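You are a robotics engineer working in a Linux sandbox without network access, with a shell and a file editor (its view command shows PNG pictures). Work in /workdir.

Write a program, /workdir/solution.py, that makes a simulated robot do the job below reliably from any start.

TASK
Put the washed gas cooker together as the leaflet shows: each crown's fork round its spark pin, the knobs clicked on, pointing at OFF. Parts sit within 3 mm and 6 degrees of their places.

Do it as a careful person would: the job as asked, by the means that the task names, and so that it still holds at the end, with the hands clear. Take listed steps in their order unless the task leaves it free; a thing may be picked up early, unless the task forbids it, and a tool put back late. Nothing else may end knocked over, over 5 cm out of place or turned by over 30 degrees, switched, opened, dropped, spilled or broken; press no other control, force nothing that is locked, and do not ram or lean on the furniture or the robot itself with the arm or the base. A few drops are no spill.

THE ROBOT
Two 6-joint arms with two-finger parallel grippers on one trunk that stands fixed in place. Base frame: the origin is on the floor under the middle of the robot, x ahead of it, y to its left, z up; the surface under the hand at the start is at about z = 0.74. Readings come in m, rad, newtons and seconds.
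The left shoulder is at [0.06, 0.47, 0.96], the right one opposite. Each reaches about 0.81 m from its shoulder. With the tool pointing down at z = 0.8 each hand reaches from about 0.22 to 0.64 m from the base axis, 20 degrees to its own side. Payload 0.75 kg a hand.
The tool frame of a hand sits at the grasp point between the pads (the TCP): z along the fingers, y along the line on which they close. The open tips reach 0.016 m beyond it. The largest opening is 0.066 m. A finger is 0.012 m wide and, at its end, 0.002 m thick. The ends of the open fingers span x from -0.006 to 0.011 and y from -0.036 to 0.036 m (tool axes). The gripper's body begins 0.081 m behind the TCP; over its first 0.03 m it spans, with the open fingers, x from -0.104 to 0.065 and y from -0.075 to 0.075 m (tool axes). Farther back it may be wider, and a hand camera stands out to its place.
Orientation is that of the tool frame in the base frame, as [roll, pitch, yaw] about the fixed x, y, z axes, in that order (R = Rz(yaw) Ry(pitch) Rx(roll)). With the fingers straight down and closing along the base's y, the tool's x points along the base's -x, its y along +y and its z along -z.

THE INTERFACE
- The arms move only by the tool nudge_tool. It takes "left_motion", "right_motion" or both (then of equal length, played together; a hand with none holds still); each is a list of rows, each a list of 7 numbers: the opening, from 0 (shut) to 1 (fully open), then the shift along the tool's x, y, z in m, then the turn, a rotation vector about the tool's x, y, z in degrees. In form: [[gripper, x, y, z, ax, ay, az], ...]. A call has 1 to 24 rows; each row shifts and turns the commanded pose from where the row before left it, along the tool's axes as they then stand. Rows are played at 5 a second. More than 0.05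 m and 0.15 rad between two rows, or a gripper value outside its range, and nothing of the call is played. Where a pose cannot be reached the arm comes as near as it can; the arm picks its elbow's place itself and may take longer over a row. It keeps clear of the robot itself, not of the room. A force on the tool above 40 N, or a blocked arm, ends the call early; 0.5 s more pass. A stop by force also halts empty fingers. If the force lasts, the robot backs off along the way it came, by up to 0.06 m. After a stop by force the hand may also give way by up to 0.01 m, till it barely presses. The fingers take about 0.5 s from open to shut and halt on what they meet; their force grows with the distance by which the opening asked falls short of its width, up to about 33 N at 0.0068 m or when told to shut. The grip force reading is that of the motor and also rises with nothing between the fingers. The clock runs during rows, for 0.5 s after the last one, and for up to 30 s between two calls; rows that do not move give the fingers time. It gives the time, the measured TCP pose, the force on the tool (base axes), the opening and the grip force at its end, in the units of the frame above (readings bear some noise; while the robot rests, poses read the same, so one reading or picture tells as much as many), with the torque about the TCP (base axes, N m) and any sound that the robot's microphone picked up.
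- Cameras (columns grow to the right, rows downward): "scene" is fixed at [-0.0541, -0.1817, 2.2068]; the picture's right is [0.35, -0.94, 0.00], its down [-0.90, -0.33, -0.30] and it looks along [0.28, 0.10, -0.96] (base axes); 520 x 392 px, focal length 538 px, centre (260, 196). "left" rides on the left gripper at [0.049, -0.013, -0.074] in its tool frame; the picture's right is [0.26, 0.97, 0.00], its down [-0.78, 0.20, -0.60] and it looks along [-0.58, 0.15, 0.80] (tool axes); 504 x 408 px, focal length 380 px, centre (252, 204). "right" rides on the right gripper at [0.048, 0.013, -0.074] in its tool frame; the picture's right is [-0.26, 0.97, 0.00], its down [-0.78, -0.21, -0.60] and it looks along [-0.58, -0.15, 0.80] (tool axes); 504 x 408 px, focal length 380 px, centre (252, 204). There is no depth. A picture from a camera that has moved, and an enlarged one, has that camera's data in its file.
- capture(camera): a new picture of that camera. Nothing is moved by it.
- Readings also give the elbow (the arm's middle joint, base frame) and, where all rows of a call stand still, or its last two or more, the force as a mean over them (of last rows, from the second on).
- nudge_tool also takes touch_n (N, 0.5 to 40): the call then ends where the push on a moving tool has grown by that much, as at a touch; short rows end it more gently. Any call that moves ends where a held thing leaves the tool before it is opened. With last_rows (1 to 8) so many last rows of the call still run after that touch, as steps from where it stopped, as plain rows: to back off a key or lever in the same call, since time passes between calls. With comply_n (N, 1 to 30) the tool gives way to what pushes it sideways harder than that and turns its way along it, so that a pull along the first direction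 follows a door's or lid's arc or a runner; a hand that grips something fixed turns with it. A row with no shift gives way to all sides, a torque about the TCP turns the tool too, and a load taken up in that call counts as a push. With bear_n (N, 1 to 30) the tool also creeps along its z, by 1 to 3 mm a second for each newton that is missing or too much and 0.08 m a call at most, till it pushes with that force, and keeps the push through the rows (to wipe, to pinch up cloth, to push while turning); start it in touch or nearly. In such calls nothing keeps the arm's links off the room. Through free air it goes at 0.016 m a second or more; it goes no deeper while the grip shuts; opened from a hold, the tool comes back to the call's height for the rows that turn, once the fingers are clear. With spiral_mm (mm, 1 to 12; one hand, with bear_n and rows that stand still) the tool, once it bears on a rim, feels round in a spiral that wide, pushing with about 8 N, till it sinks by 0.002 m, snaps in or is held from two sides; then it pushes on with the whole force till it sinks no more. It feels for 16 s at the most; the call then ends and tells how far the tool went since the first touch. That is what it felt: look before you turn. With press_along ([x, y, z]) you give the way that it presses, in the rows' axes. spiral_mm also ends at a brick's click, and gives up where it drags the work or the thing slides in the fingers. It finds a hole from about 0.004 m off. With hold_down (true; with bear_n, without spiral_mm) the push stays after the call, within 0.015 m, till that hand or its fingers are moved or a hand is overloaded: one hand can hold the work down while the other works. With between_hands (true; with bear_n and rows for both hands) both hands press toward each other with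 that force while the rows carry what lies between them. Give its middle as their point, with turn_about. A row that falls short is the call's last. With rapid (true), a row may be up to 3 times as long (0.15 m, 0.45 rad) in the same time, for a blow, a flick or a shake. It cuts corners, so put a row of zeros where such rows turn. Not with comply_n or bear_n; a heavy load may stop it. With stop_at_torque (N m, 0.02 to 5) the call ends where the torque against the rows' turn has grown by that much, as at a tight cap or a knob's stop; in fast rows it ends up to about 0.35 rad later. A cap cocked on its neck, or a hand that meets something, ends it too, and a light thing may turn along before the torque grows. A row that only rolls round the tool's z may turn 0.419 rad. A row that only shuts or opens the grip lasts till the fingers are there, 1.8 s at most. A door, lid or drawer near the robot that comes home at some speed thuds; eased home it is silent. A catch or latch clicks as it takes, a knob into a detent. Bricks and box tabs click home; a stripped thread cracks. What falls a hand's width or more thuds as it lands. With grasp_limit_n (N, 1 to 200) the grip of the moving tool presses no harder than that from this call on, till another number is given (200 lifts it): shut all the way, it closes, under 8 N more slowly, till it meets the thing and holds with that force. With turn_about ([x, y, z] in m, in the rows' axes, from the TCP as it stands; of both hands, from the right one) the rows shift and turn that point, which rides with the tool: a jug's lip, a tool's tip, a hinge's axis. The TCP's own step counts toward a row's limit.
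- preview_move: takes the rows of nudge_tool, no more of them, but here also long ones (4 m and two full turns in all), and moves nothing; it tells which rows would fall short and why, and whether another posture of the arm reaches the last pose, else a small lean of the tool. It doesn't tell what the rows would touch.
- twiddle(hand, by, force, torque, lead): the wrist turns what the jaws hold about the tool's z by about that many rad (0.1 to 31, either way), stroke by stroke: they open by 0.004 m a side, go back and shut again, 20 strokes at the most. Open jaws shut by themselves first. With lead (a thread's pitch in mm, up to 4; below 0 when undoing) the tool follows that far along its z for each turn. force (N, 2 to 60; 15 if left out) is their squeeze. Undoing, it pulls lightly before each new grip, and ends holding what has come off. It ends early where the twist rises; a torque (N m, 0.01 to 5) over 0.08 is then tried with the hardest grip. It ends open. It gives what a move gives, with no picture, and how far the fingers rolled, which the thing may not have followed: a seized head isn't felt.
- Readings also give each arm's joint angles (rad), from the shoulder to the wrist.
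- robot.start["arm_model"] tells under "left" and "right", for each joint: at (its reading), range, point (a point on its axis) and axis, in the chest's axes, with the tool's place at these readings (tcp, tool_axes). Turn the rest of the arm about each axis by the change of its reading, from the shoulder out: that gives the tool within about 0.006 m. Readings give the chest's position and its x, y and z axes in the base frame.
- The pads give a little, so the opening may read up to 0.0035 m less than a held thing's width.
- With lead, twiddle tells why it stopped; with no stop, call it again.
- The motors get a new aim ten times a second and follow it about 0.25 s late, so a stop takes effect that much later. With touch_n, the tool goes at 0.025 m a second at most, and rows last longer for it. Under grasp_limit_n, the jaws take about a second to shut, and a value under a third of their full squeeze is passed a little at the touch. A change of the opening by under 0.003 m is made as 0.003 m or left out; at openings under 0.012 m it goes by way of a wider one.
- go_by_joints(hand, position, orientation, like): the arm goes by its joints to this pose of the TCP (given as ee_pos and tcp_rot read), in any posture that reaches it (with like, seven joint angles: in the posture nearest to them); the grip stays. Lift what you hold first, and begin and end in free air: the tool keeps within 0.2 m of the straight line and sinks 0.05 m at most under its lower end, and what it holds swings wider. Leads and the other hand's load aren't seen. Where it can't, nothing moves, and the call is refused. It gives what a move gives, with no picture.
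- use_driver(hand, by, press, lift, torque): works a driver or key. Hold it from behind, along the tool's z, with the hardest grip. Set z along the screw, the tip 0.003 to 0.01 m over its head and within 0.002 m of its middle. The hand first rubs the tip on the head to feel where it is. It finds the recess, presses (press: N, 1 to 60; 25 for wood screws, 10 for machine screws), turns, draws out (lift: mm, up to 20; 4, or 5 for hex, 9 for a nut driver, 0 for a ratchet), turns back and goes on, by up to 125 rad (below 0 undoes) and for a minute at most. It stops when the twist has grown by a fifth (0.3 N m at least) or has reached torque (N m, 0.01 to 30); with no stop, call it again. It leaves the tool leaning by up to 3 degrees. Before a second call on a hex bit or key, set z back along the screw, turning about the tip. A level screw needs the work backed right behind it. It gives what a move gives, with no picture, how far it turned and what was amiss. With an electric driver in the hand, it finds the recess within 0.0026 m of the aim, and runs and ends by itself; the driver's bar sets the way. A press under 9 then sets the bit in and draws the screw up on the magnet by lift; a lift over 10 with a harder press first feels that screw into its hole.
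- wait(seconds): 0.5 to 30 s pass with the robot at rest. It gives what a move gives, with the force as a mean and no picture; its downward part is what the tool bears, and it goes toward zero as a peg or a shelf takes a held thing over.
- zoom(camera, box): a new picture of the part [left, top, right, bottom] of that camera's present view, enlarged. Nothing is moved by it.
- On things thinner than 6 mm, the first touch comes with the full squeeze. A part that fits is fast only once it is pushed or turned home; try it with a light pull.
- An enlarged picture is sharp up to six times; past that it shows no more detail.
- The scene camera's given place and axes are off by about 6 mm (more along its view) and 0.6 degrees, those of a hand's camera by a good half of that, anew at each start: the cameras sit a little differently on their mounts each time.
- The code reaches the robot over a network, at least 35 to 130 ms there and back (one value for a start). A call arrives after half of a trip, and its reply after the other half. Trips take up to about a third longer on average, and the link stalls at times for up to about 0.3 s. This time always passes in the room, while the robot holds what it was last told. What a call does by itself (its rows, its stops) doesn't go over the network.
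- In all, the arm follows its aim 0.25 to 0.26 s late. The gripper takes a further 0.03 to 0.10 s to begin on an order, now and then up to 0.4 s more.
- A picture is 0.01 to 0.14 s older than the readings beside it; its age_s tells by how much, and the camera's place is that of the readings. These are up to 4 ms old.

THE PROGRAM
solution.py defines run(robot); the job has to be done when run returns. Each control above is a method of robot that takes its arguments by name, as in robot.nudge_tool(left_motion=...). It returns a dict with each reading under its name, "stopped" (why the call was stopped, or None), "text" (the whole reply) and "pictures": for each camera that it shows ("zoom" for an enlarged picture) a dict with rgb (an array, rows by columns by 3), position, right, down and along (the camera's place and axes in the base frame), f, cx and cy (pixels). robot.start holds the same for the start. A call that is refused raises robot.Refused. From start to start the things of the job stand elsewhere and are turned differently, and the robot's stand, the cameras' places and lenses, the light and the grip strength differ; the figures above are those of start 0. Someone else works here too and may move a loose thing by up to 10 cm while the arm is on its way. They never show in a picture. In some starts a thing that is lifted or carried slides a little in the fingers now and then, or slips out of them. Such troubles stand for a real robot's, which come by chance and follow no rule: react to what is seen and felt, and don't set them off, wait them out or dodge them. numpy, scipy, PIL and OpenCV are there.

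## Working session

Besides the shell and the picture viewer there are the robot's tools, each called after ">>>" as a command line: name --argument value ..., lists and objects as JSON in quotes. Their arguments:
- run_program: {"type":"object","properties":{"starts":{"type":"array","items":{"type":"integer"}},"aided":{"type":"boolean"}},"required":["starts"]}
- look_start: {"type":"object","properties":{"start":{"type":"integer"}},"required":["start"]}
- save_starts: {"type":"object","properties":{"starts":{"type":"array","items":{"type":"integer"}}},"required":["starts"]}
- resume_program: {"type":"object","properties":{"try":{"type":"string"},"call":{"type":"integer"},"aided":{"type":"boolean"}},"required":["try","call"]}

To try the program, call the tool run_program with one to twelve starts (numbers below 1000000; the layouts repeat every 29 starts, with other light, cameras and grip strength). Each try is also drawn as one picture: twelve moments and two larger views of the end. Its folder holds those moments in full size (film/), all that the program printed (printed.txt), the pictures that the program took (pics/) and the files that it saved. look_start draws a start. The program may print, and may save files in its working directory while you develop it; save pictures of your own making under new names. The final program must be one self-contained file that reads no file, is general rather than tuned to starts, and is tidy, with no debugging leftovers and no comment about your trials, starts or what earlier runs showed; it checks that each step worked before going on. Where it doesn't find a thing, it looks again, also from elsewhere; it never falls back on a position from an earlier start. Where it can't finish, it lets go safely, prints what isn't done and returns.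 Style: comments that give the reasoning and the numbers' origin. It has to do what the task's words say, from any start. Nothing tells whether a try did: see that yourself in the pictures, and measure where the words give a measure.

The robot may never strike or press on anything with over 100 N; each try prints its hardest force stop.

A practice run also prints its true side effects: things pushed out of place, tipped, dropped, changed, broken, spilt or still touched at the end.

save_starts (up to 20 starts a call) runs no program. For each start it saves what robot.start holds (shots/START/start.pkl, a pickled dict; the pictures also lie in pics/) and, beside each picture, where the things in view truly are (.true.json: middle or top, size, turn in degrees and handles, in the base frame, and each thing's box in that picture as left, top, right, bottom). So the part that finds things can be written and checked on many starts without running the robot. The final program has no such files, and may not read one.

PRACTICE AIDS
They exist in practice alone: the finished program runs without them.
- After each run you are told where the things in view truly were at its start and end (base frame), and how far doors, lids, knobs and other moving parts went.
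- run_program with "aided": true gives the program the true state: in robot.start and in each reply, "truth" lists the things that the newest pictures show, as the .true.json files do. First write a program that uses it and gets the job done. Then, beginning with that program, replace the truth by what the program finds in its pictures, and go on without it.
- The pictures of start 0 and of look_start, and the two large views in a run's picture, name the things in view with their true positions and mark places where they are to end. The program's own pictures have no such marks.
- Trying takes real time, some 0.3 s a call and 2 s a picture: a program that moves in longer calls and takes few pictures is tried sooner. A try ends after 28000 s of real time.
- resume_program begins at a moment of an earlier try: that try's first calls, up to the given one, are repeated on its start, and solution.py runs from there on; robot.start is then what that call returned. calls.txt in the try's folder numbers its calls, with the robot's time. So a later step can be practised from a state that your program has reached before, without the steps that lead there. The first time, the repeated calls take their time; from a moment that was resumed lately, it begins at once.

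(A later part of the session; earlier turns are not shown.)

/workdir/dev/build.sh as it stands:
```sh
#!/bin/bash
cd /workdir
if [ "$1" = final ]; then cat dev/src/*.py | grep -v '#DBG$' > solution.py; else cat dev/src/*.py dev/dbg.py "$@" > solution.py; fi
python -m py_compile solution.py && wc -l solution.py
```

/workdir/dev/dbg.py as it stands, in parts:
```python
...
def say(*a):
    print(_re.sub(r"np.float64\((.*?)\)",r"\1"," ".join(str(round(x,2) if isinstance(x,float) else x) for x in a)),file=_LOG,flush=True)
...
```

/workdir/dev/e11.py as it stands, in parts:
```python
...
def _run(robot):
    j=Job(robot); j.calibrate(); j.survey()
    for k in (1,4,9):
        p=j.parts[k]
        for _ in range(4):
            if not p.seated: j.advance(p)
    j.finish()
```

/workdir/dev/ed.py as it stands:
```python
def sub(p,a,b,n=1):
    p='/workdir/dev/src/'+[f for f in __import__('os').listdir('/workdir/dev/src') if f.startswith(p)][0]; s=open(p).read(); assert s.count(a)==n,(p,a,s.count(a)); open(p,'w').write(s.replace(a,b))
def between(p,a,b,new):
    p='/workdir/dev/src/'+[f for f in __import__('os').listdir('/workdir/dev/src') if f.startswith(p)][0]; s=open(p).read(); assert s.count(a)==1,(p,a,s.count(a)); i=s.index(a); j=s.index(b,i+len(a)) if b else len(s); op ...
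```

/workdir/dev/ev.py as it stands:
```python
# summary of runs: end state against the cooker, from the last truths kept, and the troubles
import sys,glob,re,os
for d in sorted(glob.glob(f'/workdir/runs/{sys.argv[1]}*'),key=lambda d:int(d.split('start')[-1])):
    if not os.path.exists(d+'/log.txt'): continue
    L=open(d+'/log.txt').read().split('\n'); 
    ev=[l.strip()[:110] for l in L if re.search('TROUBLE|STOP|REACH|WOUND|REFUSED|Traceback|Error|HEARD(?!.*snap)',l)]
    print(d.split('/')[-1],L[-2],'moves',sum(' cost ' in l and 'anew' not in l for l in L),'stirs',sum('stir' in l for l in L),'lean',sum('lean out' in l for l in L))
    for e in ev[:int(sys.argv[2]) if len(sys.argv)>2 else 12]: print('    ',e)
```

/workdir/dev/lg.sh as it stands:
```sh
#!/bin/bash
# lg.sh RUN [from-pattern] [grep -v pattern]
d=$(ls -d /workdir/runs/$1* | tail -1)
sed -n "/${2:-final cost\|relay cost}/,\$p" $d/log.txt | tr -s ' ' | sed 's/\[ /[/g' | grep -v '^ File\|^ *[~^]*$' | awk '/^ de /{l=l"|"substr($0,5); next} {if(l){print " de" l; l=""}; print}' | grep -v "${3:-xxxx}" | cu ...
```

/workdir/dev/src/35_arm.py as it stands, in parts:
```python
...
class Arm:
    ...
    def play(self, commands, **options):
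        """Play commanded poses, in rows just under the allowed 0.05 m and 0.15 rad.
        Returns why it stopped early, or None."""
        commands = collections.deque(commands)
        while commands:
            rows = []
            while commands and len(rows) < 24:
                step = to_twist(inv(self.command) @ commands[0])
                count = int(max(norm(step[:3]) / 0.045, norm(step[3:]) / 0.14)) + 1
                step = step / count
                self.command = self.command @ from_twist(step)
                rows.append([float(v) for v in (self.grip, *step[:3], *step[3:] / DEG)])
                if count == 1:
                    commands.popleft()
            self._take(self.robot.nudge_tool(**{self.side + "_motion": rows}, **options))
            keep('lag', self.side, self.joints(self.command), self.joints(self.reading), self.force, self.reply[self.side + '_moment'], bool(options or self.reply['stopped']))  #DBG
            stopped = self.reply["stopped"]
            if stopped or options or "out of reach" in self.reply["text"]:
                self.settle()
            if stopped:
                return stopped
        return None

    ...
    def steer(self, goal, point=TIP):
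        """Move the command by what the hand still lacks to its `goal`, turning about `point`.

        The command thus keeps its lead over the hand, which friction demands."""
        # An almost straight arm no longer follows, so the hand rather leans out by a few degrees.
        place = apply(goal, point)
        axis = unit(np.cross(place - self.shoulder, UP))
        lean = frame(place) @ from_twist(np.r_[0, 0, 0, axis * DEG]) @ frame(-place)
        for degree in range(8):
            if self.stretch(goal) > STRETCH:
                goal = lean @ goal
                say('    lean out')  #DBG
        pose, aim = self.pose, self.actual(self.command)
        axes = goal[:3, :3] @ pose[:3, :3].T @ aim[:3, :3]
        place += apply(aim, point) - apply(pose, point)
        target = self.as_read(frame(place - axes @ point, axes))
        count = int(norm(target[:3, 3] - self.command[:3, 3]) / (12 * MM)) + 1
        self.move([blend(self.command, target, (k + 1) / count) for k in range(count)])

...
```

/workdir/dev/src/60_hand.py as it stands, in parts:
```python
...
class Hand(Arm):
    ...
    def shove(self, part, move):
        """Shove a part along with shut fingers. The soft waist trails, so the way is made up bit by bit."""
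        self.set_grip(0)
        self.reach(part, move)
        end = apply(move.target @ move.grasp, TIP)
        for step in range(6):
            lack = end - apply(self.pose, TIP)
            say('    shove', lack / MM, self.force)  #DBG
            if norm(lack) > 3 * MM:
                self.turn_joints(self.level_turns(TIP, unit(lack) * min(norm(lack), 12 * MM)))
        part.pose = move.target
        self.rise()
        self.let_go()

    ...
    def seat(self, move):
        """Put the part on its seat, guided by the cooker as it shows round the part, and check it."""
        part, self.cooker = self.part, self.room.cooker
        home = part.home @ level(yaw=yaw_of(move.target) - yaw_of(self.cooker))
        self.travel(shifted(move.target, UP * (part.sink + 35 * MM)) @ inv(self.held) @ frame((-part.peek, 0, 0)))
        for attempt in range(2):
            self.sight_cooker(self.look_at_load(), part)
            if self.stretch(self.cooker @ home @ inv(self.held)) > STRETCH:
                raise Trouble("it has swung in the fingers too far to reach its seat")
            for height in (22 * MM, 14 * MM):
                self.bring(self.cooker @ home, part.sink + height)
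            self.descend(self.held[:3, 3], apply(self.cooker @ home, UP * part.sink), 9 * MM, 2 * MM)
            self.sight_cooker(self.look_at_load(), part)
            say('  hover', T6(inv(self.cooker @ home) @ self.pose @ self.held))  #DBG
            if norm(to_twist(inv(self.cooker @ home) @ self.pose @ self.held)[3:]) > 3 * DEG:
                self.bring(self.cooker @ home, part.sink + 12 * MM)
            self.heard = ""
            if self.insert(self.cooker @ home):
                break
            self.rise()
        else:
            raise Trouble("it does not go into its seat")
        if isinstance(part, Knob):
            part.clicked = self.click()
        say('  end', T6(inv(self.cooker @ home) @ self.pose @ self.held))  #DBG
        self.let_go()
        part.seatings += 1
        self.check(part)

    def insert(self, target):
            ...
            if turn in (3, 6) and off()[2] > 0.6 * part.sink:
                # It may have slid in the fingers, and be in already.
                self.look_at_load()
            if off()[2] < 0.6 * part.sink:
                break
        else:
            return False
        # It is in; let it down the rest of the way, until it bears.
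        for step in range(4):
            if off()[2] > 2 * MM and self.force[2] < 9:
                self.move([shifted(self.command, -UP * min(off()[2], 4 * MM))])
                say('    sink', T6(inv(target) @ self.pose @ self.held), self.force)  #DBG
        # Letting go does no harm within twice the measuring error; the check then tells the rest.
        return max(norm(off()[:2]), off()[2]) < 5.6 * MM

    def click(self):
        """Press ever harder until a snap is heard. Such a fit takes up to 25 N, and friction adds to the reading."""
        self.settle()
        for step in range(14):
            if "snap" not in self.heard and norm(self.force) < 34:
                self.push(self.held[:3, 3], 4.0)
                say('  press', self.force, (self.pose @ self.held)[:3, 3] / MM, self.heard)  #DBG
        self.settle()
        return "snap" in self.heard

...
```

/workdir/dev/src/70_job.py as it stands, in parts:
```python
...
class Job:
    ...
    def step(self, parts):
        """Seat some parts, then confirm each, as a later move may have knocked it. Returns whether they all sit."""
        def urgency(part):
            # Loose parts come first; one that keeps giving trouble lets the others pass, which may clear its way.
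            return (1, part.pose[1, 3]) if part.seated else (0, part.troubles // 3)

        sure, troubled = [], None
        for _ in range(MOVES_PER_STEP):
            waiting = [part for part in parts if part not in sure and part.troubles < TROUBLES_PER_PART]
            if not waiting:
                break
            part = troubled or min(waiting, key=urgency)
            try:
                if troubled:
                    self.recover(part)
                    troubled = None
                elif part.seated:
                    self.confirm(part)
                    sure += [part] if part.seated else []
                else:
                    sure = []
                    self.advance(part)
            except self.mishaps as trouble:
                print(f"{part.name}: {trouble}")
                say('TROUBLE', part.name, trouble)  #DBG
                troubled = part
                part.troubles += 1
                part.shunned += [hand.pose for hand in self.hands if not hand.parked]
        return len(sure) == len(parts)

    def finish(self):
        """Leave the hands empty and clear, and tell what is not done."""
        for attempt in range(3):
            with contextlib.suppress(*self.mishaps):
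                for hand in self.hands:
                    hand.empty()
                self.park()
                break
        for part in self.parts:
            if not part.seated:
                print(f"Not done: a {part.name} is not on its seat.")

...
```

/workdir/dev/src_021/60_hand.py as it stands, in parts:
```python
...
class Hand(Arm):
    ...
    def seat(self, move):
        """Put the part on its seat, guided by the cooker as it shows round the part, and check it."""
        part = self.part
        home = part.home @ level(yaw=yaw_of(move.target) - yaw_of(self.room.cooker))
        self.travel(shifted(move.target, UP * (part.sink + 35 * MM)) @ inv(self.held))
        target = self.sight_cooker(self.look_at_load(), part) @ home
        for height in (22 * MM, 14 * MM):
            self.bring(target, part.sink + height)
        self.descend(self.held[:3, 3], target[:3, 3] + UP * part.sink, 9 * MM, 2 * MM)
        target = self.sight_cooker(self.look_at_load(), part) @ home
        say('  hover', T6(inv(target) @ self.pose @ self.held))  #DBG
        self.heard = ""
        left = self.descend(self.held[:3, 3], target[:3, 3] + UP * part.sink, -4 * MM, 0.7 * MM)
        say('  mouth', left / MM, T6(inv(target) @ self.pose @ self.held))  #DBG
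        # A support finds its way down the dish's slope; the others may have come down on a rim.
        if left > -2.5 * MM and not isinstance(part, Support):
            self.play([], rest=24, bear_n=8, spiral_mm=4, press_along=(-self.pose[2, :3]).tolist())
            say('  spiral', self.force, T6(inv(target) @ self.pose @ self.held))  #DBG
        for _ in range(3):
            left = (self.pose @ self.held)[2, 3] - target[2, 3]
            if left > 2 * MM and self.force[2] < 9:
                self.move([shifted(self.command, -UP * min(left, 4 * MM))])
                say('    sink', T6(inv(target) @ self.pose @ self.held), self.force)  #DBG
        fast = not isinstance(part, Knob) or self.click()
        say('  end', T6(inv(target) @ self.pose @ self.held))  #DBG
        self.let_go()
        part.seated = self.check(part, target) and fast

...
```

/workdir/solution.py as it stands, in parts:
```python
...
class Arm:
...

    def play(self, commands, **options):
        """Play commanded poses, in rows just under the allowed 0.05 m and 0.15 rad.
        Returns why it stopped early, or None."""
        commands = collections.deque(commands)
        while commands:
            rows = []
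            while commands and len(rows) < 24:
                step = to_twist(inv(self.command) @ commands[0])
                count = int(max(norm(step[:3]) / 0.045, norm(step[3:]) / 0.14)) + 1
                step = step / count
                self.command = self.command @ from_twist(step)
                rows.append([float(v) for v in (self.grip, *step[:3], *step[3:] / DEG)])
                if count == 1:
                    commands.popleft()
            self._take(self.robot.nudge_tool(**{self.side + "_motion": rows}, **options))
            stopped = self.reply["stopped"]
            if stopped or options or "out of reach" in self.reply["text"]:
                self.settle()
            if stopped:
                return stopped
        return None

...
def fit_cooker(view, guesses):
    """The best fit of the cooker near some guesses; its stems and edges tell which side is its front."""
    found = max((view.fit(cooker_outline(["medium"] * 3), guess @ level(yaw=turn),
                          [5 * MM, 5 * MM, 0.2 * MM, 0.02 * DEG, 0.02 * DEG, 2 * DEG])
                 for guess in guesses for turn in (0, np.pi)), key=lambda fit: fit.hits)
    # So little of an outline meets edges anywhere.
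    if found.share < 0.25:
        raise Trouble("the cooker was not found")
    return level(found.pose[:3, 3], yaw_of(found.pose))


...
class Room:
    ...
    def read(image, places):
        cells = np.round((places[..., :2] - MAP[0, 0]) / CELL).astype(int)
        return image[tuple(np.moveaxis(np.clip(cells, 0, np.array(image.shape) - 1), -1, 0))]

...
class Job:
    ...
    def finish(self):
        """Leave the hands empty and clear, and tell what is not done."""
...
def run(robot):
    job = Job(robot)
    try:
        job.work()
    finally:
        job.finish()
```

```bash
cd /workdir/dev; python - <<'EOF'
from ed import *
sub('35','def play(self, commands, **options):','def play(self, commands):')
sub('35','rows}, **options))','rows}))')
sub('35',"bool(options or self.reply['stopped'])","bool(self.reply['stopped'])")
sub('35','if stopped or options or "out','if stopped or "out')
sub('50','# So little of an outline meets edges anywhere.','# A quarter of an outline meets edges by chance alone.')
sub('70','''    finally:
        job.finish()
''','''    except Exception as error:
        # Whatever it was, nothing may be left hanging in the fingers.
        print(f"Stopped early: {error!r}")
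        say('TROUBLE crash', _tb.format_exc())  #DBG
    job.finish()
''')
sub('70','''                say('TROUBLE', part.name, trouble)  #DBG
''','''                say('TROUBLE', part.name, trouble if isinstance(trouble, Trouble) else _tb.format_exc())  #DBG
''')
EOF
./build.sh final; cat > lint.py <<'EOF'
import ast,re,builtins,collections
s=open('/workdir/solution.py').read(); t=ast.parse(s)
loads=collections.Counter(); 
for n in ast.walk(t):
    if isinstance(n,ast.Name) and isinstance(n.ctx,ast.Load): loads[n.id]+=1
    if isinstance(n,ast.Attribute) and isinstance(n.ctx,ast.Load): loads[n.attr]+=1
defined=set(dir(builtins))
for n in ast.walk(t):
    if isinstance(n,(ast.FunctionDef,ast.ClassDef)):
        defined.add(n.name)
        if not loads[n.name] and not n.name.startswith('__'): print('unused def',n.name)
    if isinstance(n,ast.Name) and isinstance(n.ctx,ast.Store):
        defined.add(n.id)
        if not loads[n.id] and n.id!='_': print('unused name',n.id,n.lineno)
    if isinstance(n,ast.Attribute) and isinstance(n.ctx,ast.Store) and not loads[n.attr]: print('unused attr',n.attr,n.lineno)
    if isinstance(n,ast.arg): defined.add(n.arg)
    if isinstance(n,ast.alias): defined.add(n.asname or n.name)
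    if isinstance(n,ast.ExceptHandler) and n.name: defined.add(n.name)
for n in ast.walk(t):
    if isinstance(n,ast.Name) and n.id not in defined: print('undefined',n.id,n.lineno)
    if isinstance(n,ast.FunctionDef):
        L={m.id for m in ast.walk(n) if isinstance(m,ast.Name) and isinstance(m.ctx,ast.Load)}
        for m in ast.walk(n):
            if isinstance(m,ast.Name) and isinstance(m.ctx,ast.Store) and m.id not in L and m.id!='_': print('local unused',n.name,m.id,m.lineno)
        for a in n.args.args:
            if a.arg not in L and a.arg!='self': print('arg unused',n.name,a.arg)
        # defaults never overridden
print([i+1 for i,l in enumerate(s.split('\n')) if len(l)>120 or l!=l.rstrip()])
print([s[:m.start()].count('\n') for m in re.finditer(r'\n\n\n\n',s)])
EOF
python lint.py; grep -n "^# -----" -B3 -A2 ../solution.py | cut -c1-60 | head -80
```

```text
1950 solution.py
unused def run
unused name degree 826
unused name attempt 1598
unused name attempt 1917
arg unused right_way_round view
local unused steer degree 826
local unused shove step 1482
local unused seat attempt 1598
local unused insert step 1650
local unused click step 1659
local unused finish attempt 1917
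[]
[]
31-    """A step did not work out; the caller looks again an
32-
33-
34:# -------------------------------------------------------
35-
36-def rot_y(a):
--
111-    return rot_z(heading) @ rot_y(-lean) @ np.diag([-1.0
112-
113-
114:# ------------------------------------------------------
115-
116-class View:
--
299-    return np.vstack([e[0] for e in edges]), np.vstack([
300-
301-
302:# ------------------------------------------------------
303-
304-def rim(points, along, a, b, bevel, eye, crease):
--
382-    return outline
383-
384-
385:# ------------------------------------------------------
386-
387-# From the robot's description. The other sizes are meas
--
649-        return max((pose, pose @ level(yaw=np.pi)), key=
650-
651-
652:# ------------------------------------------------------
653-
654-# Link sizes and joint ranges as robot.start["arm_model"
--
921-        self.play([self.command] * 3)
922-
923-
924:# ------------------------------------------------------
925-
926-def find_mount(arm, view):
--
1013-        return found
1014-
1015-
1016:# -----------------------------------------------------
1017-
1018-# The table is at "about 0.74"; the cooker, once found,
--
1157-        scores[np.linalg.norm(places - places[scores.ar
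1158-
1159-
1160:# -----------------------------------------------------
1161-
1162-class Room:
--
1246-        return chosen
1247-
1248-
1249:# -----------------------------------------------------
1250-
1251-HEADINGS = np.arange(72) * 5 * DEG
--
1389-            yield move._replace(cost=move.cost + after 
1390-
1391-
1392:# -----------------------------------------------------
1393-
1394-# On its way the hand trails and cuts corners by up to 
--
1677-            sunk = np.clip((seat - view.camera @ in_vie
1678-            part.pose = shifted(view.camera @ in_view, 
1679-            part.seated = part.sits_on(self.room.seat(p
1680:# -----------------------------------------------------
1681-
1682-# Views of the cooker that tell an arm's errors apart: 
```

```bash
cd /workdir/dev; python - <<'EOF'
from ed import *
sub('35','for degree in range(8):','for _ in range(8):')
sub('60','for attempt in range(2):','for _ in range(2):')
sub('60','for step in range(6):','for _ in range(6):')
sub('60','for step in range(4):','for _ in range(4):')
sub('60','for step in range(14):','for _ in range(14):')
sub('70','for attempt in range(3):','for _ in range(3):')
open('src/60_hand.py','a').write('\n\n')
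EOF
./build.sh final; python lint.py; ./build.sh
```

```text
1952 solution.py
unused def run
arg unused right_way_round view
[]
[]
2026 solution.py
```

>>> run_program --starts '[75,81,82,83,84,85,87,88,89,90,91,92]' --aided true

```text
start 75: the program ran to its end; ended at 934 s after 693 calls; force stops 0; side effects: none; picture: runs/040_start75/film.png
truly, at the start (base frame, m): table-top gas cooker middle [0.325, 0.065, 0.781], turned -87.0 degrees; large flame crown middle [0.546, -0.124, 0.75], turned 149.0 degrees; large flame cap middle [0.489, -0.379, 0.746], turned -60.0 degrees; round pot support middle [0.333, 0.42, 0.763], turned -91.0 degrees; small flame crown middle [0.573, 0.295, 0.75], turned -83.0 degrees; small flame cap middle [0.528, 0.204, 0.746], turned -82.0 degrees; round pot support middle [0.52, 0.447, 0.763], turned 63.0 degrees; medium flame crown middle [0.614, 0.176, 0.75], turned 145.0 degrees; medium flame cap middle [0.505, 0.064, 0.746], turned -71.0 degrees; round pot support middle [0.295, -0.423, 0.763], turned -11.0 degrees; gas knob middle [0.328, -0.253, 0.753], turned -76.0 degrees; gas knob middle [0.483, -0.261, 0.753], turned 150.0 degrees; gas knob middle [0.635, -0.198, 0.753], turned -65.0 degrees
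truly, at the end (base frame, m): table-top gas cooker middle [0.325, 0.065, 0.781], turned -87.0 degrees; large flame crown middle [0.334, 0.23, 0.815], turned -88.0 degrees; large flame cap middle [0.329, 0.23, 0.826], turned 2.0 degrees; round pot support middle [0.337, 0.065, 0.821], turned -88.0 degrees; small flame crown middle [0.342, 0.067, 0.815], turned -87.0 degrees; small flame cap middle [0.337, 0.066, 0.826], turned -105.0 degrees; round pot support middle [0.33, 0.23, 0.821], turned 2.0 degrees; medium flame crown middle [0.35, -0.099, 0.815], turned -85.0 degrees; medium flame cap middle [0.345, -0.101, 0.826], turned -64.0 degrees; round pot support middle [0.344, -0.098, 0.821], turned -88.0 degrees; gas knob middle [0.233, 0.061, 0.813], turned -88.0 degrees; gas knob middle [0.24, -0.104, 0.813], turned -87.0 degrees; gas knob middle [0.226, 0.226, 0.813], turned -88.0 degrees

start 81: the program ran to its end; ended at 1067 s after 751 calls; force stops 0; side effects: none; picture: runs/040_start81/film.png
truly, at the start (base frame, m): table-top gas cooker middle [0.356, 0.1, 0.781], turned -91.0 degrees; large flame crown middle [0.605, -0.052, 0.75], turned 129.0 degrees; large flame cap middle [0.641, -0.173, 0.746], turned 108.0 degrees; round pot support middle [0.324, 0.443, 0.763], turned -1.0 degrees; small flame crown middle [0.592, 0.29, 0.75], turned -93.0 degrees; small flame cap middle [0.546, -0.18, 0.746], turned -52.0 degrees; round pot support middle [0.652, 0.405, 0.763], turned -100.0 degrees; medium flame crown middle [0.627, 0.083, 0.75], turned 166.0 degrees; medium flame cap middle [0.547, 0.125, 0.746], turned -165.0 degrees; round pot support middle [0.329, -0.346, 0.763], turned 83.0 degrees; gas knob middle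 [0.458, -0.252, 0.753], turned -145.0 degrees; gas knob middle [0.518, -0.342, 0.753], turned 53.0 degrees; gas knob middle [0.611, -0.316, 0.753], turned 38.0 degrees
truly, at the end (base frame, m): table-top gas cooker middle [0.356, 0.1, 0.781], turned -91.0 degrees; large flame crown middle [0.376, 0.265, 0.815], turned -92.0 degrees; large flame cap middle [0.37, 0.266, 0.826], turned -179.0 degrees; round pot support middle [0.371, 0.266, 0.821], turned -91.0 degrees; small flame crown middle [0.374, 0.1, 0.815], turned -93.0 degrees; small flame cap middle [0.368, 0.1, 0.826], turned -49.0 degrees; round pot support middle [0.369, 0.099, 0.821], turned 179.0 degrees; medium flame crown middle [0.37, -0.065, 0.815], turned -90.0 degrees; medium flame cap middle [0.365, -0.065, 0.826], turned 167.0 degrees; round pot support middle [0.365, -0.064, 0.821], turned 88.0 degrees; gas knob middle [0.267, 0.266, 0.813], turned -91.0 degrees; gas knob middle [0.261, -0.063, 0.813], turned -90.0 degrees; gas knob middle [0.264, 0.102, 0.813], turned -92.0 degrees

start 82: the program ran to its end; ended at 1150 s after 782 calls; force stops 0; side effects: none; picture: runs/040_start82/film.png
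truly, at the start (base frame, m): table-top gas cooker middle [0.366, -0.047, 0.781], turned -91.0 degrees; large flame crown middle [0.564, -0.167, 0.75], turned -62.0 degrees; large flame cap middle [0.647, -0.259, 0.746], turned 80.0 degrees; round pot support middle [0.306, 0.38, 0.763], turned -93.0 degrees; small flame crown middle [0.561, 0.049, 0.75], turned -177.0 degrees; small flame cap middle [0.556, -0.075, 0.746], turned -90.0 degrees; round pot support middle [0.56, 0.404, 0.763], turned -152.0 degrees; medium flame crown middle [0.636, 0.033, 0.75], turned -94.0 degrees; medium flame cap middle [0.589, 0.239, 0.746], turned 135.0 degrees; round pot support middle [0.368, -0.401, 0.763], turned -163.0 degrees; gas knob middle [0.54, -0.38, 0.753], turned 5.0 degrees; gas knob middle [0.529, -0.443, 0.753], turned 118.0 degrees; gas knob middle [0.604, -0.334, 0.753], turned 143.0 degrees
truly, at the end (base frame, m): table-top gas cooker middle [0.366, -0.047, 0.781], turned -91.0 degrees; large flame crown middle [0.386, 0.119, 0.815], turned -91.0 degrees; large flame cap middle [0.38, 0.119, 0.826], turned 139.0 degrees; round pot support middle [0.38, -0.047, 0.821], turned 179.0 degrees; small flame crown middle [0.385, -0.047, 0.815], turned -92.0 degrees; small flame cap middle [0.379, -0.048, 0.826], turned -76.0 degrees; round pot support middle [0.382, 0.118, 0.821], turned 179.0 degrees; medium flame crown middle [0.381, -0.212, 0.815], turned -92.0 degrees; medium flame cap middle [0.375, -0.212, 0.826], turned 63.0 degrees; round pot support middle [0.375, -0.211, 0.821], turned 180.0 degrees; gas knob middle [0.274, -0.045, 0.813], turned -91.0 degrees; gas knob middle [0.272, -0.21, 0.813], turned -90.0 degrees; gas knob middle [0.277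, 0.12, 0.813], turned -91.0 degrees

start 83: the program ran to its end; ended at 1076 s after 750 calls; force stops 0; side effects: none; picture: runs/040_start83/film.png
truly, at the start (base frame, m): table-top gas cooker middle [0.37, 0.036, 0.781], turned -87.0 degrees; large flame crown middle [0.577, -0.093, 0.75], turned 108.0 degrees; large flame cap middle [0.419, -0.487, 0.746], turned -134.0 degrees; round pot support middle [0.277, 0.435, 0.763], turned 61.0 degrees; small flame crown middle [0.574, 0.243, 0.75], turned -129.0 degrees; small flame cap middle [0.66, 0.123, 0.746], turned 129.0 degrees; round pot support middle [0.506, 0.4, 0.763], turned -2.0 degrees; medium flame crown middle [0.568, 0.15, 0.75], turned -79.0 degrees; medium flame cap middle [0.601, 0.028, 0.746], turned 115.0 degrees; round pot support middle [0.308, -0.346, 0.763], turned -176.0 degrees; gas knob middle [0.437, -0.296, 0.753], turned -100.0 degrees; gas knob middle [0.413, -0.381, 0.753], turned 12.0 degrees; gas knob middle [0.563, -0.229, 0.753], turned -112.0 degrees
truly, at the end (base frame, m): table-top gas cooker middle [0.37, 0.036, 0.781], turned -87.0 degrees; large flame crown middle [0.378, 0.202, 0.815], turned -88.0 degrees; large flame cap middle [0.373, 0.202, 0.826], turned -66.0 degrees; round pot support middle [0.374, 0.201, 0.821], turned 93.0 degrees; small flame crown middle [0.388, 0.037, 0.815], turned -88.0 degrees; small flame cap middle [0.383, 0.037, 0.826], turned -167.0 degrees; round pot support middle [0.383, 0.036, 0.821], turned 3.0 degrees; medium flame crown middle [0.397, -0.128, 0.815], turned -85.0 degrees; medium flame cap middle [0.391, -0.129, 0.826], turned 93.0 degrees; round pot support middle [0.39, -0.129, 0.821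], turned -178.0 degrees; gas knob middle [0.278, 0.031, 0.813], turned -86.0 degrees; gas knob middle [0.287, -0.134, 0.813], turned -86.0 degrees; gas knob middle [0.269, 0.195, 0.813], turned -87.0 degrees

start 84: the program ran to its end; ended at 1128 s after 792 calls; force stops 0; side effects: none; picture: runs/040_start84/film.png
truly, at the start (base frame, m): table-top gas cooker middle [0.416, 0.135, 0.781], turned -91.0 degrees; large flame crown middle [0.611, -0.085, 0.75], turned 176.0 degrees; large flame cap middle [0.643, -0.293, 0.746], turned 24.0 degrees; round pot support middle [0.385, 0.524, 0.763], turned -116.0 degrees; small flame crown middle [0.693, 0.283, 0.75], turned -77.0 degrees; small flame cap middle [0.6, 0.066, 0.746], turned -6.0 degrees; round pot support middle [0.57, 0.536, 0.763], turned -40.0 degrees; medium flame crown middle [0.686, 0.102, 0.75], turned -66.0 degrees; medium flame cap middle [0.707, -0.189, 0.746], turned 29.0 degrees; round pot support middle [0.383, -0.296, 0.763], turned -172.0 degrees; gas knob middle [0.535, -0.158, 0.753], turned 4.0 degrees; gas knob middle [0.532, -0.273, 0.753], turned -32.0 degrees; gas knob middle [0.591, -0.218, 0.753], turned 1.0 degrees
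truly, at the end (base frame, m): table-top gas cooker middle [0.416, 0.135, 0.781], turned -91.0 degrees; large flame crown middle [0.437, 0.299, 0.815], turned -91.0 degrees; large flame cap middle [0.432, 0.299, 0.826], turned 108.0 degrees; round pot support middle [0.428, 0.136, 0.821], turned 179.0 degrees; small flame crown middle [0.434, 0.134, 0.815], turned -91.0 degrees; small flame cap middle [0.429, 0.133, 0.826], turned -16.0 degrees; round pot support middle [0.43, 0.3, 0.821], turned -91.0 degrees; medium flame cap middle [0.426, -0.03, 0.826], turned -177.0 degrees; round pot support middle [0.426, -0.029, 0.821], turned 179.0 degrees; gas knob middle [0.327, 0.301, 0.813], turned -92.0 degrees; gas knob middle [0.322, -0.029, 0.813], turned -91.0 degrees; gas knob middle [0.324, 0.136, 0.813], turned -92.0 degrees
small crown: it is not where it was

start 85: the program ran to its end; ended at 941 s after 683 calls; force stops 0; side effects: none; picture: runs/040_start85/film.png
truly, at the start (base frame, m): table-top gas cooker middle [0.327, 0.06, 0.781], turned -90.0 degrees; large flame crown middle [0.553, -0.069, 0.75], turned -60.0 degrees; large flame cap middle [0.593, -0.197, 0.746], turned 52.0 degrees; round pot support middle [0.284, 0.418, 0.763], turned -48.0 degrees; small flame crown middle [0.611, 0.269, 0.75], turned 98.0 degrees; small flame cap middle [0.595, 0.075, 0.746], turned 171.0 degrees; round pot support middle [0.448, 0.422, 0.763], turned -84.0 degrees; medium flame crown middle [0.501, 0.248, 0.75], turned -95.0 degrees; medium flame cap middle [0.522, 0.059, 0.746], turned 67.0 degrees; round pot support middle [0.285, -0.31, 0.763], turned 164.0 degrees; gas knob middle [0.5, -0.186, 0.753], turned 28.0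 degrees; gas knob middle [0.511, -0.341, 0.753], turned 36.0 degrees; gas knob middle [0.431, -0.342, 0.753], turned 20.0 degrees; leaflet middle [0.758, 0.05, 0.873], turned -90.0 degrees
truly, at the end (base frame, m): table-top gas cooker middle [0.327, 0.06, 0.781], turned -90.0 degrees; large flame crown middle [0.343, 0.225, 0.815], turned -88.0 degrees; large flame cap middle [0.337, 0.226, 0.826], turned 87.0 degrees; round pot support middle [0.34, 0.059, 0.821], turned -89.0 degrees; small flame crown middle [0.346, 0.06, 0.815], turned -89.0 degrees; small flame cap middle [0.34, 0.061, 0.826], turned 166.0 degrees; round pot support middle [0.338, 0.225, 0.821], turned -180.0 degrees; medium flame cap middle [0.34, -0.106, 0.826], turned 41.0 degrees; round pot support middle [0.341, -0.105, 0.821], turned 91.0 degrees; gas knob middle [0.234, 0.225, 0.813], turned -90.0 degrees; gas knob middle [0.235, 0.06, 0.813], turned -89.0 degrees; gas knob middle [0.236, -0.105, 0.813], turned -89.0 degrees
knob: it is not where it was

start 87: the program ran to its end; ended at 1010 s after 699 calls; force stops 0; side effects: none; picture: runs/040_start87/film.png
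truly, at the start (base frame, m): table-top gas cooker middle [0.358, 0.0, 0.781], turned -90.0 degrees; large flame crown middle [0.544, -0.109, 0.75], turned -22.0 degrees; large flame cap middle [0.485, -0.363, 0.746], turned 89.0 degrees; round pot support middle [0.346, 0.387, 0.763], turned 28.0 degrees; small flame crown middle [0.551, 0.121, 0.75], turned -80.0 degrees; small flame cap middle [0.601, -0.247, 0.746], turned -162.0 degrees; round pot support middle [0.531, 0.388, 0.763], turned -135.0 degrees; medium flame crown middle [0.611, -0.009, 0.75], turned 31.0 degrees; medium flame cap middle [0.651, 0.092, 0.746], turned -85.0 degrees; round pot support middle [0.319, -0.402, 0.763], turned 3.0 degrees; gas knob middle [0.612, -0.384, 0.753], turned -3.0 degrees; gas knob middle [0.415, -0.566, 0.753], turned 19.0 degrees; gas knob middle [0.556, -0.315, 0.753], turned 49.0 degrees
truly, at the end (base frame, m): table-top gas cooker middle [0.358, 0.0, 0.781], turned -90.0 degrees; large flame crown middle [0.374, 0.165, 0.815], turned -90.0 degrees; large flame cap middle [0.369, 0.165, 0.826], turned 164.0 degrees; round pot support middle [0.371, -0.001, 0.821], turned 1.0 degrees; small flame cap middle [0.37, 0.0, 0.826], turned -127.0 degrees; round pot support middle [0.37, 0.166, 0.821], turned -180.0 degrees; medium flame crown middle [0.377, -0.164, 0.815], turned -90.0 degrees; medium flame cap middle [0.372, -0.164, 0.826], turned 151.0 degrees; round pot support middle [0.372, -0.164, 0.821], turned 0.0 degrees; gas knob middle [0.266, -0.001, 0.813], turned -89.0 degrees; gas knob middle [0.267, -0.166, 0.813], turned -89.0 degrees; gas knob middle [0.265, 0.164, 0.813], turned -89.0 degrees

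start 88: the program ran to its end; ended at 1070 s after 766 calls; force stops 0; side effects: none; picture: runs/040_start88/film.png
truly, at the start (base frame, m): table-top gas cooker middle [0.37, -0.018, 0.781], turned -93.0 degrees; large flame crown middle [0.574, -0.151, 0.75], turned -59.0 degrees; large flame cap middle [0.714, -0.284, 0.746], turned -112.0 degrees; round pot support middle [0.35, 0.492, 0.763], turned 119.0 degrees; small flame crown middle [0.651, 0.249, 0.75], turned -37.0 degrees; small flame cap middle [0.634, -0.061, 0.746], turned -121.0 degrees; round pot support middle [0.559, 0.396, 0.763], turned -24.0 degrees; medium flame crown middle [0.549, 0.027, 0.75], turned -99.0 degrees; medium flame cap middle [0.65, 0.137, 0.746], turned 116.0 degrees; round pot support middle [0.4, -0.366, 0.763], turned 1.0 degrees; gas knob middle [0.551, -0.322, 0.753], turned 130.0 degrees; gas knob middle [0.59, -0.417, 0.753], turned -112.0 degrees; gas knob middle [0.583, -0.237, 0.753], turned -23.0 degrees
truly, at the end (base frame, m): table-top gas cooker middle [0.37, -0.018, 0.781], turned -93.0 degrees; large flame crown middle [0.395, 0.147, 0.815], turned -93.0 degrees; large flame cap middle [0.389, 0.147, 0.826], turned -63.0 degrees; round pot support middle [0.39, 0.147, 0.821], turned -3.0 degrees; small flame crown middle [0.388, -0.019, 0.815], turned -94.0 degrees; small flame cap middle [0.384, -0.019, 0.826], turned 125.0 degrees; round pot support middle [0.382, -0.017, 0.821], turned -93.0 degrees; medium flame crown middle [0.38, -0.184, 0.815], turned -93.0 degrees; medium flame cap middle [0.375, -0.185, 0.826], turned 63.0 degrees; round pot support middle [0.375, -0.185, 0.821], turned -93.0 degrees; gas knob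 middle [0.278, -0.014, 0.813], turned -92.0 degrees; gas knob middle [0.271, -0.179, 0.813], turned -91.0 degrees; gas knob middle [0.286, 0.151, 0.813], turned -93.0 degrees
large cap: it is not where it was

start 89: the program ran to its end; ended at 579 s after 529 calls; force stops 0; side effects: none; picture: runs/040_start89/film.png
truly, at the start (base frame, m): table-top gas cooker middle [0.356, 0.016, 0.781], turned -90.0 degrees; large flame crown middle [0.624, -0.119, 0.75], turned -124.0 degrees; large flame cap middle [0.578, -0.228, 0.746], turned -82.0 degrees; round pot support middle [0.342, 0.37, 0.763], turned -24.0 degrees; small flame crown middle [0.629, 0.24, 0.75], turned -15.0 degrees; small flame cap middle [0.529, -0.067, 0.746], turned 49.0 degrees; round pot support middle [0.616, 0.381, 0.763], turned -50.0 degrees; medium flame crown middle [0.556, 0.153, 0.75], turned -57.0 degrees; medium flame cap middle [0.532, 0.042, 0.746], turned -67.0 degrees; round pot support middle [0.328, -0.436, 0.763], turned -130.0 degrees; gas knob middle [0.385, -0.289, 0.753], turned 61.0 degrees; gas knob middle [0.525, -0.473, 0.753], turned -61.0 degrees; gas knob middle [0.589, -0.314, 0.753], turned 78.0 degrees
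truly, at the end (base frame, m): table-top gas cooker middle [0.356, 0.016, 0.781], turned -90.0 degrees; large flame crown middle [0.373, 0.181, 0.815], turned -88.0 degrees; large flame cap middle [0.578, -0.228, 0.746], turned -82.0 degrees; round pot support middle [0.342, 0.37, 0.763], turned -24.0 degrees; small flame crown middle [0.573, 0.139, 0.759], turned -80.0 degrees; small flame cap middle [0.529, -0.067, 0.746], turned 49.0 degrees; round pot support middle [0.616, 0.381, 0.763], turned -50.0 degrees; medium flame crown middle [0.559, 0.147, 0.752], turned -62.0 degrees; medium flame cap middle [0.532, 0.042, 0.746], turned -67.0 degrees; round pot support middle [0.328, -0.436, 0.763], turned -130.0 degrees; gas knob middle [0.385, -0.289, 0.753], turned 61.0 degrees; gas knob middle [0.525, -0.473, 0.753], turned -61.0 degrees; gas knob middle [0.589, -0.314, 0.753], turned 78.0 degrees
small crown: the left arm stopped: stopped in row 9 (left hand): the held thing left the tool; the commanded pose is now the measured one
small crown: it is not where it was
small crown: no grasp reaches it
medium crown: it is not where it was
medium crown: no grasp reaches it
medium crown: no grasp reaches it
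small crown: no grasp reaches it
small crown: no grasp reaches it
small crown: no grasp reaches it
medium crown: no grasp reaches it
medium crown: no grasp reaches it
medium crown: no grasp reaches it
small crown: no grasp reaches it
small crown: no grasp reaches it
medium crown: no grasp reaches it
medium crown: no grasp reaches it
Not done: a small crown is not on its seat.
Not done: a medium crown is not on its seat.
Not done: a small cap is not on its seat.
Not done: a medium cap is not on its seat.
Not done: a large cap is not on its seat.
Not done: a pot support is not on its seat.
Not done: a pot support is not on its seat.
Not done: a pot support is not on its seat.
Not done: a knob is not on its seat.
Not done: a knob is not on its seat.
Not done: a knob is not on its seat.

start 90: the program ran to its end; ended at 965 s after 675 calls; force stops 0; side effects: none; picture: runs/040_start90/film.png
truly, at the start (base frame, m): table-top gas cooker middle [0.392, 0.108, 0.781], turned -90.0 degrees; large flame crown middle [0.591, 0.053, 0.75], turned -73.0 degrees; large flame cap middle [0.613, -0.086, 0.746], turned -177.0 degrees; round pot support middle [0.365, 0.467, 0.763], turned 176.0 degrees; small flame crown middle [0.582, 0.348, 0.75], turned 63.0 degrees; small flame cap middle [0.638, 0.17, 0.746], turned -71.0 degrees; round pot support middle [0.56, 0.509, 0.763], turned 132.0 degrees; medium flame crown middle [0.645, 0.249, 0.75], turned 115.0 degrees; medium flame cap middle [0.562, 0.163, 0.746], turned -105.0 degrees; round pot support middle [0.346, -0.352, 0.763], turned -12.0 degrees; gas knob middle [0.462, -0.224, 0.753], turned 86.0 degrees; gas knob middle [0.385, -0.212, 0.753], turned -45.0 degrees; gas knob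 middle [0.59, -0.211, 0.753], turned -145.0 degrees
truly, at the end (base frame, m): table-top gas cooker middle [0.392, 0.108, 0.781], turned -90.0 degrees; large flame crown middle [0.408, 0.273, 0.815], turned -88.0 degrees; large flame cap middle [0.404, 0.273, 0.826], turned -134.0 degrees; round pot support middle [0.405, 0.107, 0.821], turned 90.0 degrees; small flame crown middle [0.41, 0.109, 0.815], turned -89.0 degrees; small flame cap middle [0.404, 0.109, 0.826], turned -90.0 degrees; round pot support middle [0.402, 0.273, 0.821], turned 91.0 degrees; medium flame cap middle [0.405, -0.057, 0.826], turned -69.0 degrees; round pot support middle [0.405, -0.056, 0.821], turned 0.0 degrees; gas knob middle [0.301, -0.057, 0.813], turned -87.0 degrees; gas knob middle [0.299, 0.273, 0.813], turned -91.0 degrees; gas knob middle [0.3, 0.108, 0.813], turned -91.0 degrees

start 91: the program ran to its end; ended at 1086 s after 778 calls; force stops 0; side effects: none; picture: runs/040_start91/film.png
truly, at the start (base frame, m): table-top gas cooker middle [0.375, -0.019, 0.781], turned -91.0 degrees; large flame crown middle [0.57, -0.242, 0.75], turned 0.0 degrees; large flame cap middle [0.508, -0.492, 0.746], turned -28.0 degrees; round pot support middle [0.37, 0.404, 0.763], turned 75.0 degrees; small flame crown middle [0.637, 0.09, 0.75], turned 24.0 degrees; small flame cap middle [0.543, 0.067, 0.746], turned -178.0 degrees; round pot support middle [0.551, 0.347, 0.763], turned -109.0 degrees; medium flame crown middle [0.619, -0.019, 0.75], turned 173.0 degrees; medium flame cap middle [0.639, -0.152, 0.746], turned 77.0 degrees; round pot support middle [0.3, -0.387, 0.763], turned -126.0 degrees; gas knob middle [0.473, -0.339,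 0.753], turned -69.0 degrees; gas knob middle [0.463, -0.413, 0.753], turned -99.0 degrees; gas knob middle [0.738, -0.292, 0.753], turned 133.0 degrees
truly, at the end (base frame, m): table-top gas cooker middle [0.375, -0.019, 0.781], turned -91.0 degrees; large flame crown middle [0.395, 0.145, 0.815], turned -91.0 degrees; large flame cap middle [0.39, 0.145, 0.826], turned 36.0 degrees; round pot support middle [0.39, 0.145, 0.821], turned 179.0 degrees; small flame crown middle [0.392, -0.019, 0.815], turned -92.0 degrees; small flame cap middle [0.386, -0.019, 0.826], turned 132.0 degrees; round pot support middle [0.388, -0.019, 0.821], turned 179.0 degrees; medium flame crown middle [0.391, -0.185, 0.815], turned -91.0 degrees; medium flame cap middle [0.385, -0.185, 0.826], turned 127.0 degrees; round pot support middle [0.385, -0.185, 0.821], turned 179.0 degrees; gas knob middle [0.283, -0.018, 0.813], turned -90.0 degrees; gas knob middle [0.281, -0.183, 0.813], turned -90.0 degrees; gas knob middle [0.285, 0.147, 0.813], turned -91.0 degrees
small crown: it is not where it was
medium cap: the right arm stopped: stopped in row 9 (right hand): the held thing left the tool; the commanded pose is now the measured one
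pot support: the left arm stopped: stopped in row 4 (left hand): the held thing left the tool; the commanded pose is now the measured one

start 92: the program ran to its end; ended at 1026 s after 744 calls; force stops 0; side effects: none; picture: runs/040_start92/film.png
truly, at the start (base frame, m): table-top gas cooker middle [0.383, 0.11, 0.781], turned -90.0 degrees; large flame crown middle [0.635, 0.075, 0.75], turned 105.0 degrees; large flame cap middle [0.646, -0.135, 0.746], turned 11.0 degrees; round pot support middle [0.3, 0.45, 0.763], turned -75.0 degrees; small flame crown middle [0.618, 0.178, 0.75], turned 26.0 degrees; small flame cap middle [0.547, 0.052, 0.746], turned 63.0 degrees; round pot support middle [0.53, 0.443, 0.763], turned -174.0 degrees; medium flame crown middle [0.64, 0.273, 0.75], turned -150.0 degrees; medium flame cap middle [0.652, 0.373, 0.746], turned -42.0 degrees; round pot support middle [0.372, -0.349, 0.763], turned 132.0 degrees; gas knob middle [0.497, -0.208, 0.753], turned 110.0 degrees; gas knob middle [0.557, -0.335, 0.753], turned -126.0 degrees; gas knob middle [0.582, -0.22, 0.753], turned -7.0 degrees
truly, at the end (base frame, m): table-top gas cooker middle [0.383, 0.11, 0.781], turned -90.0 degrees; large flame crown middle [0.401, 0.274, 0.815], turned -91.0 degrees; large flame cap middle [0.395, 0.275, 0.826], turned 75.0 degrees; round pot support middle [0.394, 0.275, 0.821], turned -180.0 degrees; small flame crown middle [0.4, 0.11, 0.815], turned -92.0 degrees; small flame cap middle [0.394, 0.11, 0.826], turned 22.0 degrees; round pot support middle [0.396, 0.11, 0.821], turned -180.0 degrees; medium flame cap middle [0.395, -0.056, 0.826], turned -87.0 degrees; round pot support middle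 [0.395, -0.054, 0.821], turned -89.0 degrees; gas knob middle [0.291, 0.11, 0.813], turned -90.0 degrees; gas knob middle [0.291, -0.055, 0.813], turned -91.0 degrees; gas knob middle [0.291, 0.275, 0.813], turned -92.0 degrees
```

```bash
cd /workdir/dev; python ev.py 040 | cut -c1-170 | head -50; ./lg.sh 040_start89 "small crown" "de \[" 200 | tail -60
```

```text
040_start75 calls 693 real 1013 moves 16 stirs 19 lean 0
040_start81 calls 751 real 1139 moves 18 stirs 21 lean 0
040_start82 calls 782 real 1242 moves 19 stirs 17 lean 0
040_start83 calls 750 real 1178 moves 17 stirs 15 lean 0
040_start84 calls 792 real 1198 moves 19 stirs 16 lean 0
     TROUBLE small crown it is not where it was
040_start85 calls 683 real 1060 moves 18 stirs 18 lean 0
     TROUBLE knob it is not where it was
040_start87 calls 699 real 1048 moves 19 stirs 14 lean 0
040_start88 calls 766 real 1171 moves 19 stirs 20 lean 0
     TROUBLE large cap it is not where it was
040_start89 calls 529 real 900 moves 5 stirs 3 lean 0
     STOP 89 stopped in row 9 (left hand): the held thing left the tool; the commanded pose is now the measured one
     TROUBLE small crown the left arm stopped: stopped in row 9 (left hand): the held thing left the tool; the comm
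     TROUBLE small crown it is not where it was
     TROUBLE small crown no grasp reaches it
     TROUBLE medium crown it is not where it was
     TROUBLE medium crown no grasp reaches it
     TROUBLE medium crown no grasp reaches it
     TROUBLE small crown no grasp reaches it
     TROUBLE small crown no grasp reaches it
     TROUBLE small crown no grasp reaches it
     TROUBLE medium crown no grasp reaches it
     TROUBLE medium crown no grasp reaches it
040_start90 calls 675 real 1048 moves 16 stirs 16 lean 0
040_start91 calls 778 real 1165 moves 20 stirs 14 lean 0
     TROUBLE small crown it is not where it was
     STOP 308 stopped in row 9 (right hand): the held thing left the tool; the commanded pose is now the measured o
     TROUBLE medium cap the right arm stopped: stopped in row 9 (right hand): the held thing left the tool; the com
     STOP 443 stopped in row 4 (left hand): the held thing left the tool; the commanded pose is now the measured on
     TROUBLE pot support the left arm stopped: stopped in row 4 (left hand): the held thing left the tool; the comm
040_start92 calls 744 real 1075 moves 17 stirs 15 lean 0
 blob [326. -556.] [('port', 0.04, -102)]
 blob [450. -612.] [('port', 0.01, -136)]
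 blob [506. 108.] [('port', 0.07, -91)]
 blob [322. 304.] [('sown', 0.1, -67), ('mown', 0.11, -102)]
 blob [254. 344.] [('port', 0.05, -134)]
 blob [890. 392.] [('port', 0.05, -141)]
 blob [258. -356.] [('port', 0.05, -75)]
 blob [258. -400.] [('port', 0.1, -69)]
 blob [258. -296.] [('port', 0.06, -73)]
 blob [890. -216.] [('port', 0.04, -137)]
 blob [258. -188.] [('port', 0.09, -70)]
 blob [258. 112.] [('port', 0.07, -113)]
 blob [874.6 -19.6] [('mown', 0.42, 23), ('port', 0.23, -53), ('sown', 0.44, 23)]
 [41/c476] seen medium crown share 0.42 hits 136 [-9. 1.4 2. 8.2 -0.4 -57.9]
 blob [909.7 36.8] [('port', 0.22, -45), ('sown', 0.49, 32)]
 [42/c476] seen small crown share 0.49 hits 109 [-4. 3.4 2.6 7.5 4.4 -41.1]
TROUBLE small crown no grasp reaches it
 opened [-0.5 0.1 0.1]
TROUBLE medium crown no grasp reaches it
 blob [566. 148.] [('sown', 0.28, -28), ('mown', 0.25, -44)]
 blob [614. 388.] [('port', 0.34, -5)]
 blob [678. 400.] [('sown', 0.16, -83), ('mown', 0.14, -93)]
 blob [462. 220.] [('sown', 0.14, -61), ('mown', 0.07, -82)]
 blob [386. 404.] [('sown', 0.15, -85), ('mown', 0.13, -98)]
 blob [630. 448.] [('sown', 0.13, -99), ('mown', 0.12, -101)]
 blob [322. 428.] [('sown', 0.13, -98), ('mown', 0.13, -98)]
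 blob [254. 616.] [('port', 0.04, -147)]
 blob [258. -528.] [('port', 0.07, -83)]
 blob [618. 332.] [('sown', 0.15, -85), ('mown', 0.13, -92)]
 blob [362. 324.] [('sown', 0.14, -89), ('mown', 0.13, -94)]
 blob [254. 292.] [('port', 0.11, -51)]
 blob [286. 360.] [('sown', 0.11, -105), ('mown', 0.11, -99)]
 blob [570. 404.] [('sown', 0.13, -90), ('mown', 0.12, -96)]
 blob [894. 636.] [('port', 0.05, -118)]
 blob [382. -452.] [('sown', 0.12, -89), ('mown', 0.11, -98)]
 blob [258. 448.] [('port', 0.06, -123)]
 blob [342. -500.] [('sown', 0.1, -97), ('mown', 0.09, -101)]
 blob [258. 232.] [('port', 0.08, -117)]
 blob [326. -556.] [('port', 0.04, -101)]
 blob [450. -612.] [('port', 0.01, -137)]
 blob [506. 108.] [('port', 0.07, -91)]
 blob [322. 304.] [('sown', 0.09, -72), ('mown', 0.11, -100)]
 blob [254. 344.] [('port', 0.05, -134)]
 blob [890. 392.] [('port', 0.04, -140)]
 blob [258. -356.] [('port', 0.06, -73)]
 blob [258. -296.] [('port', 0.05, -77)]
 blob [258. -400.] [('port', 0.1, -71)]
 blob [254. -188.] [('port', 0.11, -65)]
 blob [890. -216.] [('port', 0.04, -137)]
 blob [875.3 -17.6] [('sown', 0.44, 23), ('port', 0.22, -60), ('mown', 0.39, 12)]
 [43/c516] seen small crown share 0.44 hits 117 [-9.6 0.7 -1.8 -4.6 6.1 -47.7]
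 blob [910.3 38.9] [('port', 0.3, -12), ('mown', 0.46, 26)]
 [44/c516] seen medium crown share 0.46 hits 110 [1.7 1.8 0.9 2. -3.1 -44.7]
TROUBLE medium crown no grasp reaches it
 opened [0.5 -0.3 -0.5]
 [45/c524] check large crown share 0.59 hits 237 [-0.4 -0.6 0.5 -1. 1.3 1.5]
 [46/c524] cooker share 0.73 hits 179 [-0.4 0.7 -0.4 0.2 0.1 0.1]
 OFF SEAT [-0.2 -0.1 0.5 0.2 -0.1] 1.58
 opened [0.2 -0.2 0.3]
calls 529 real 900
```

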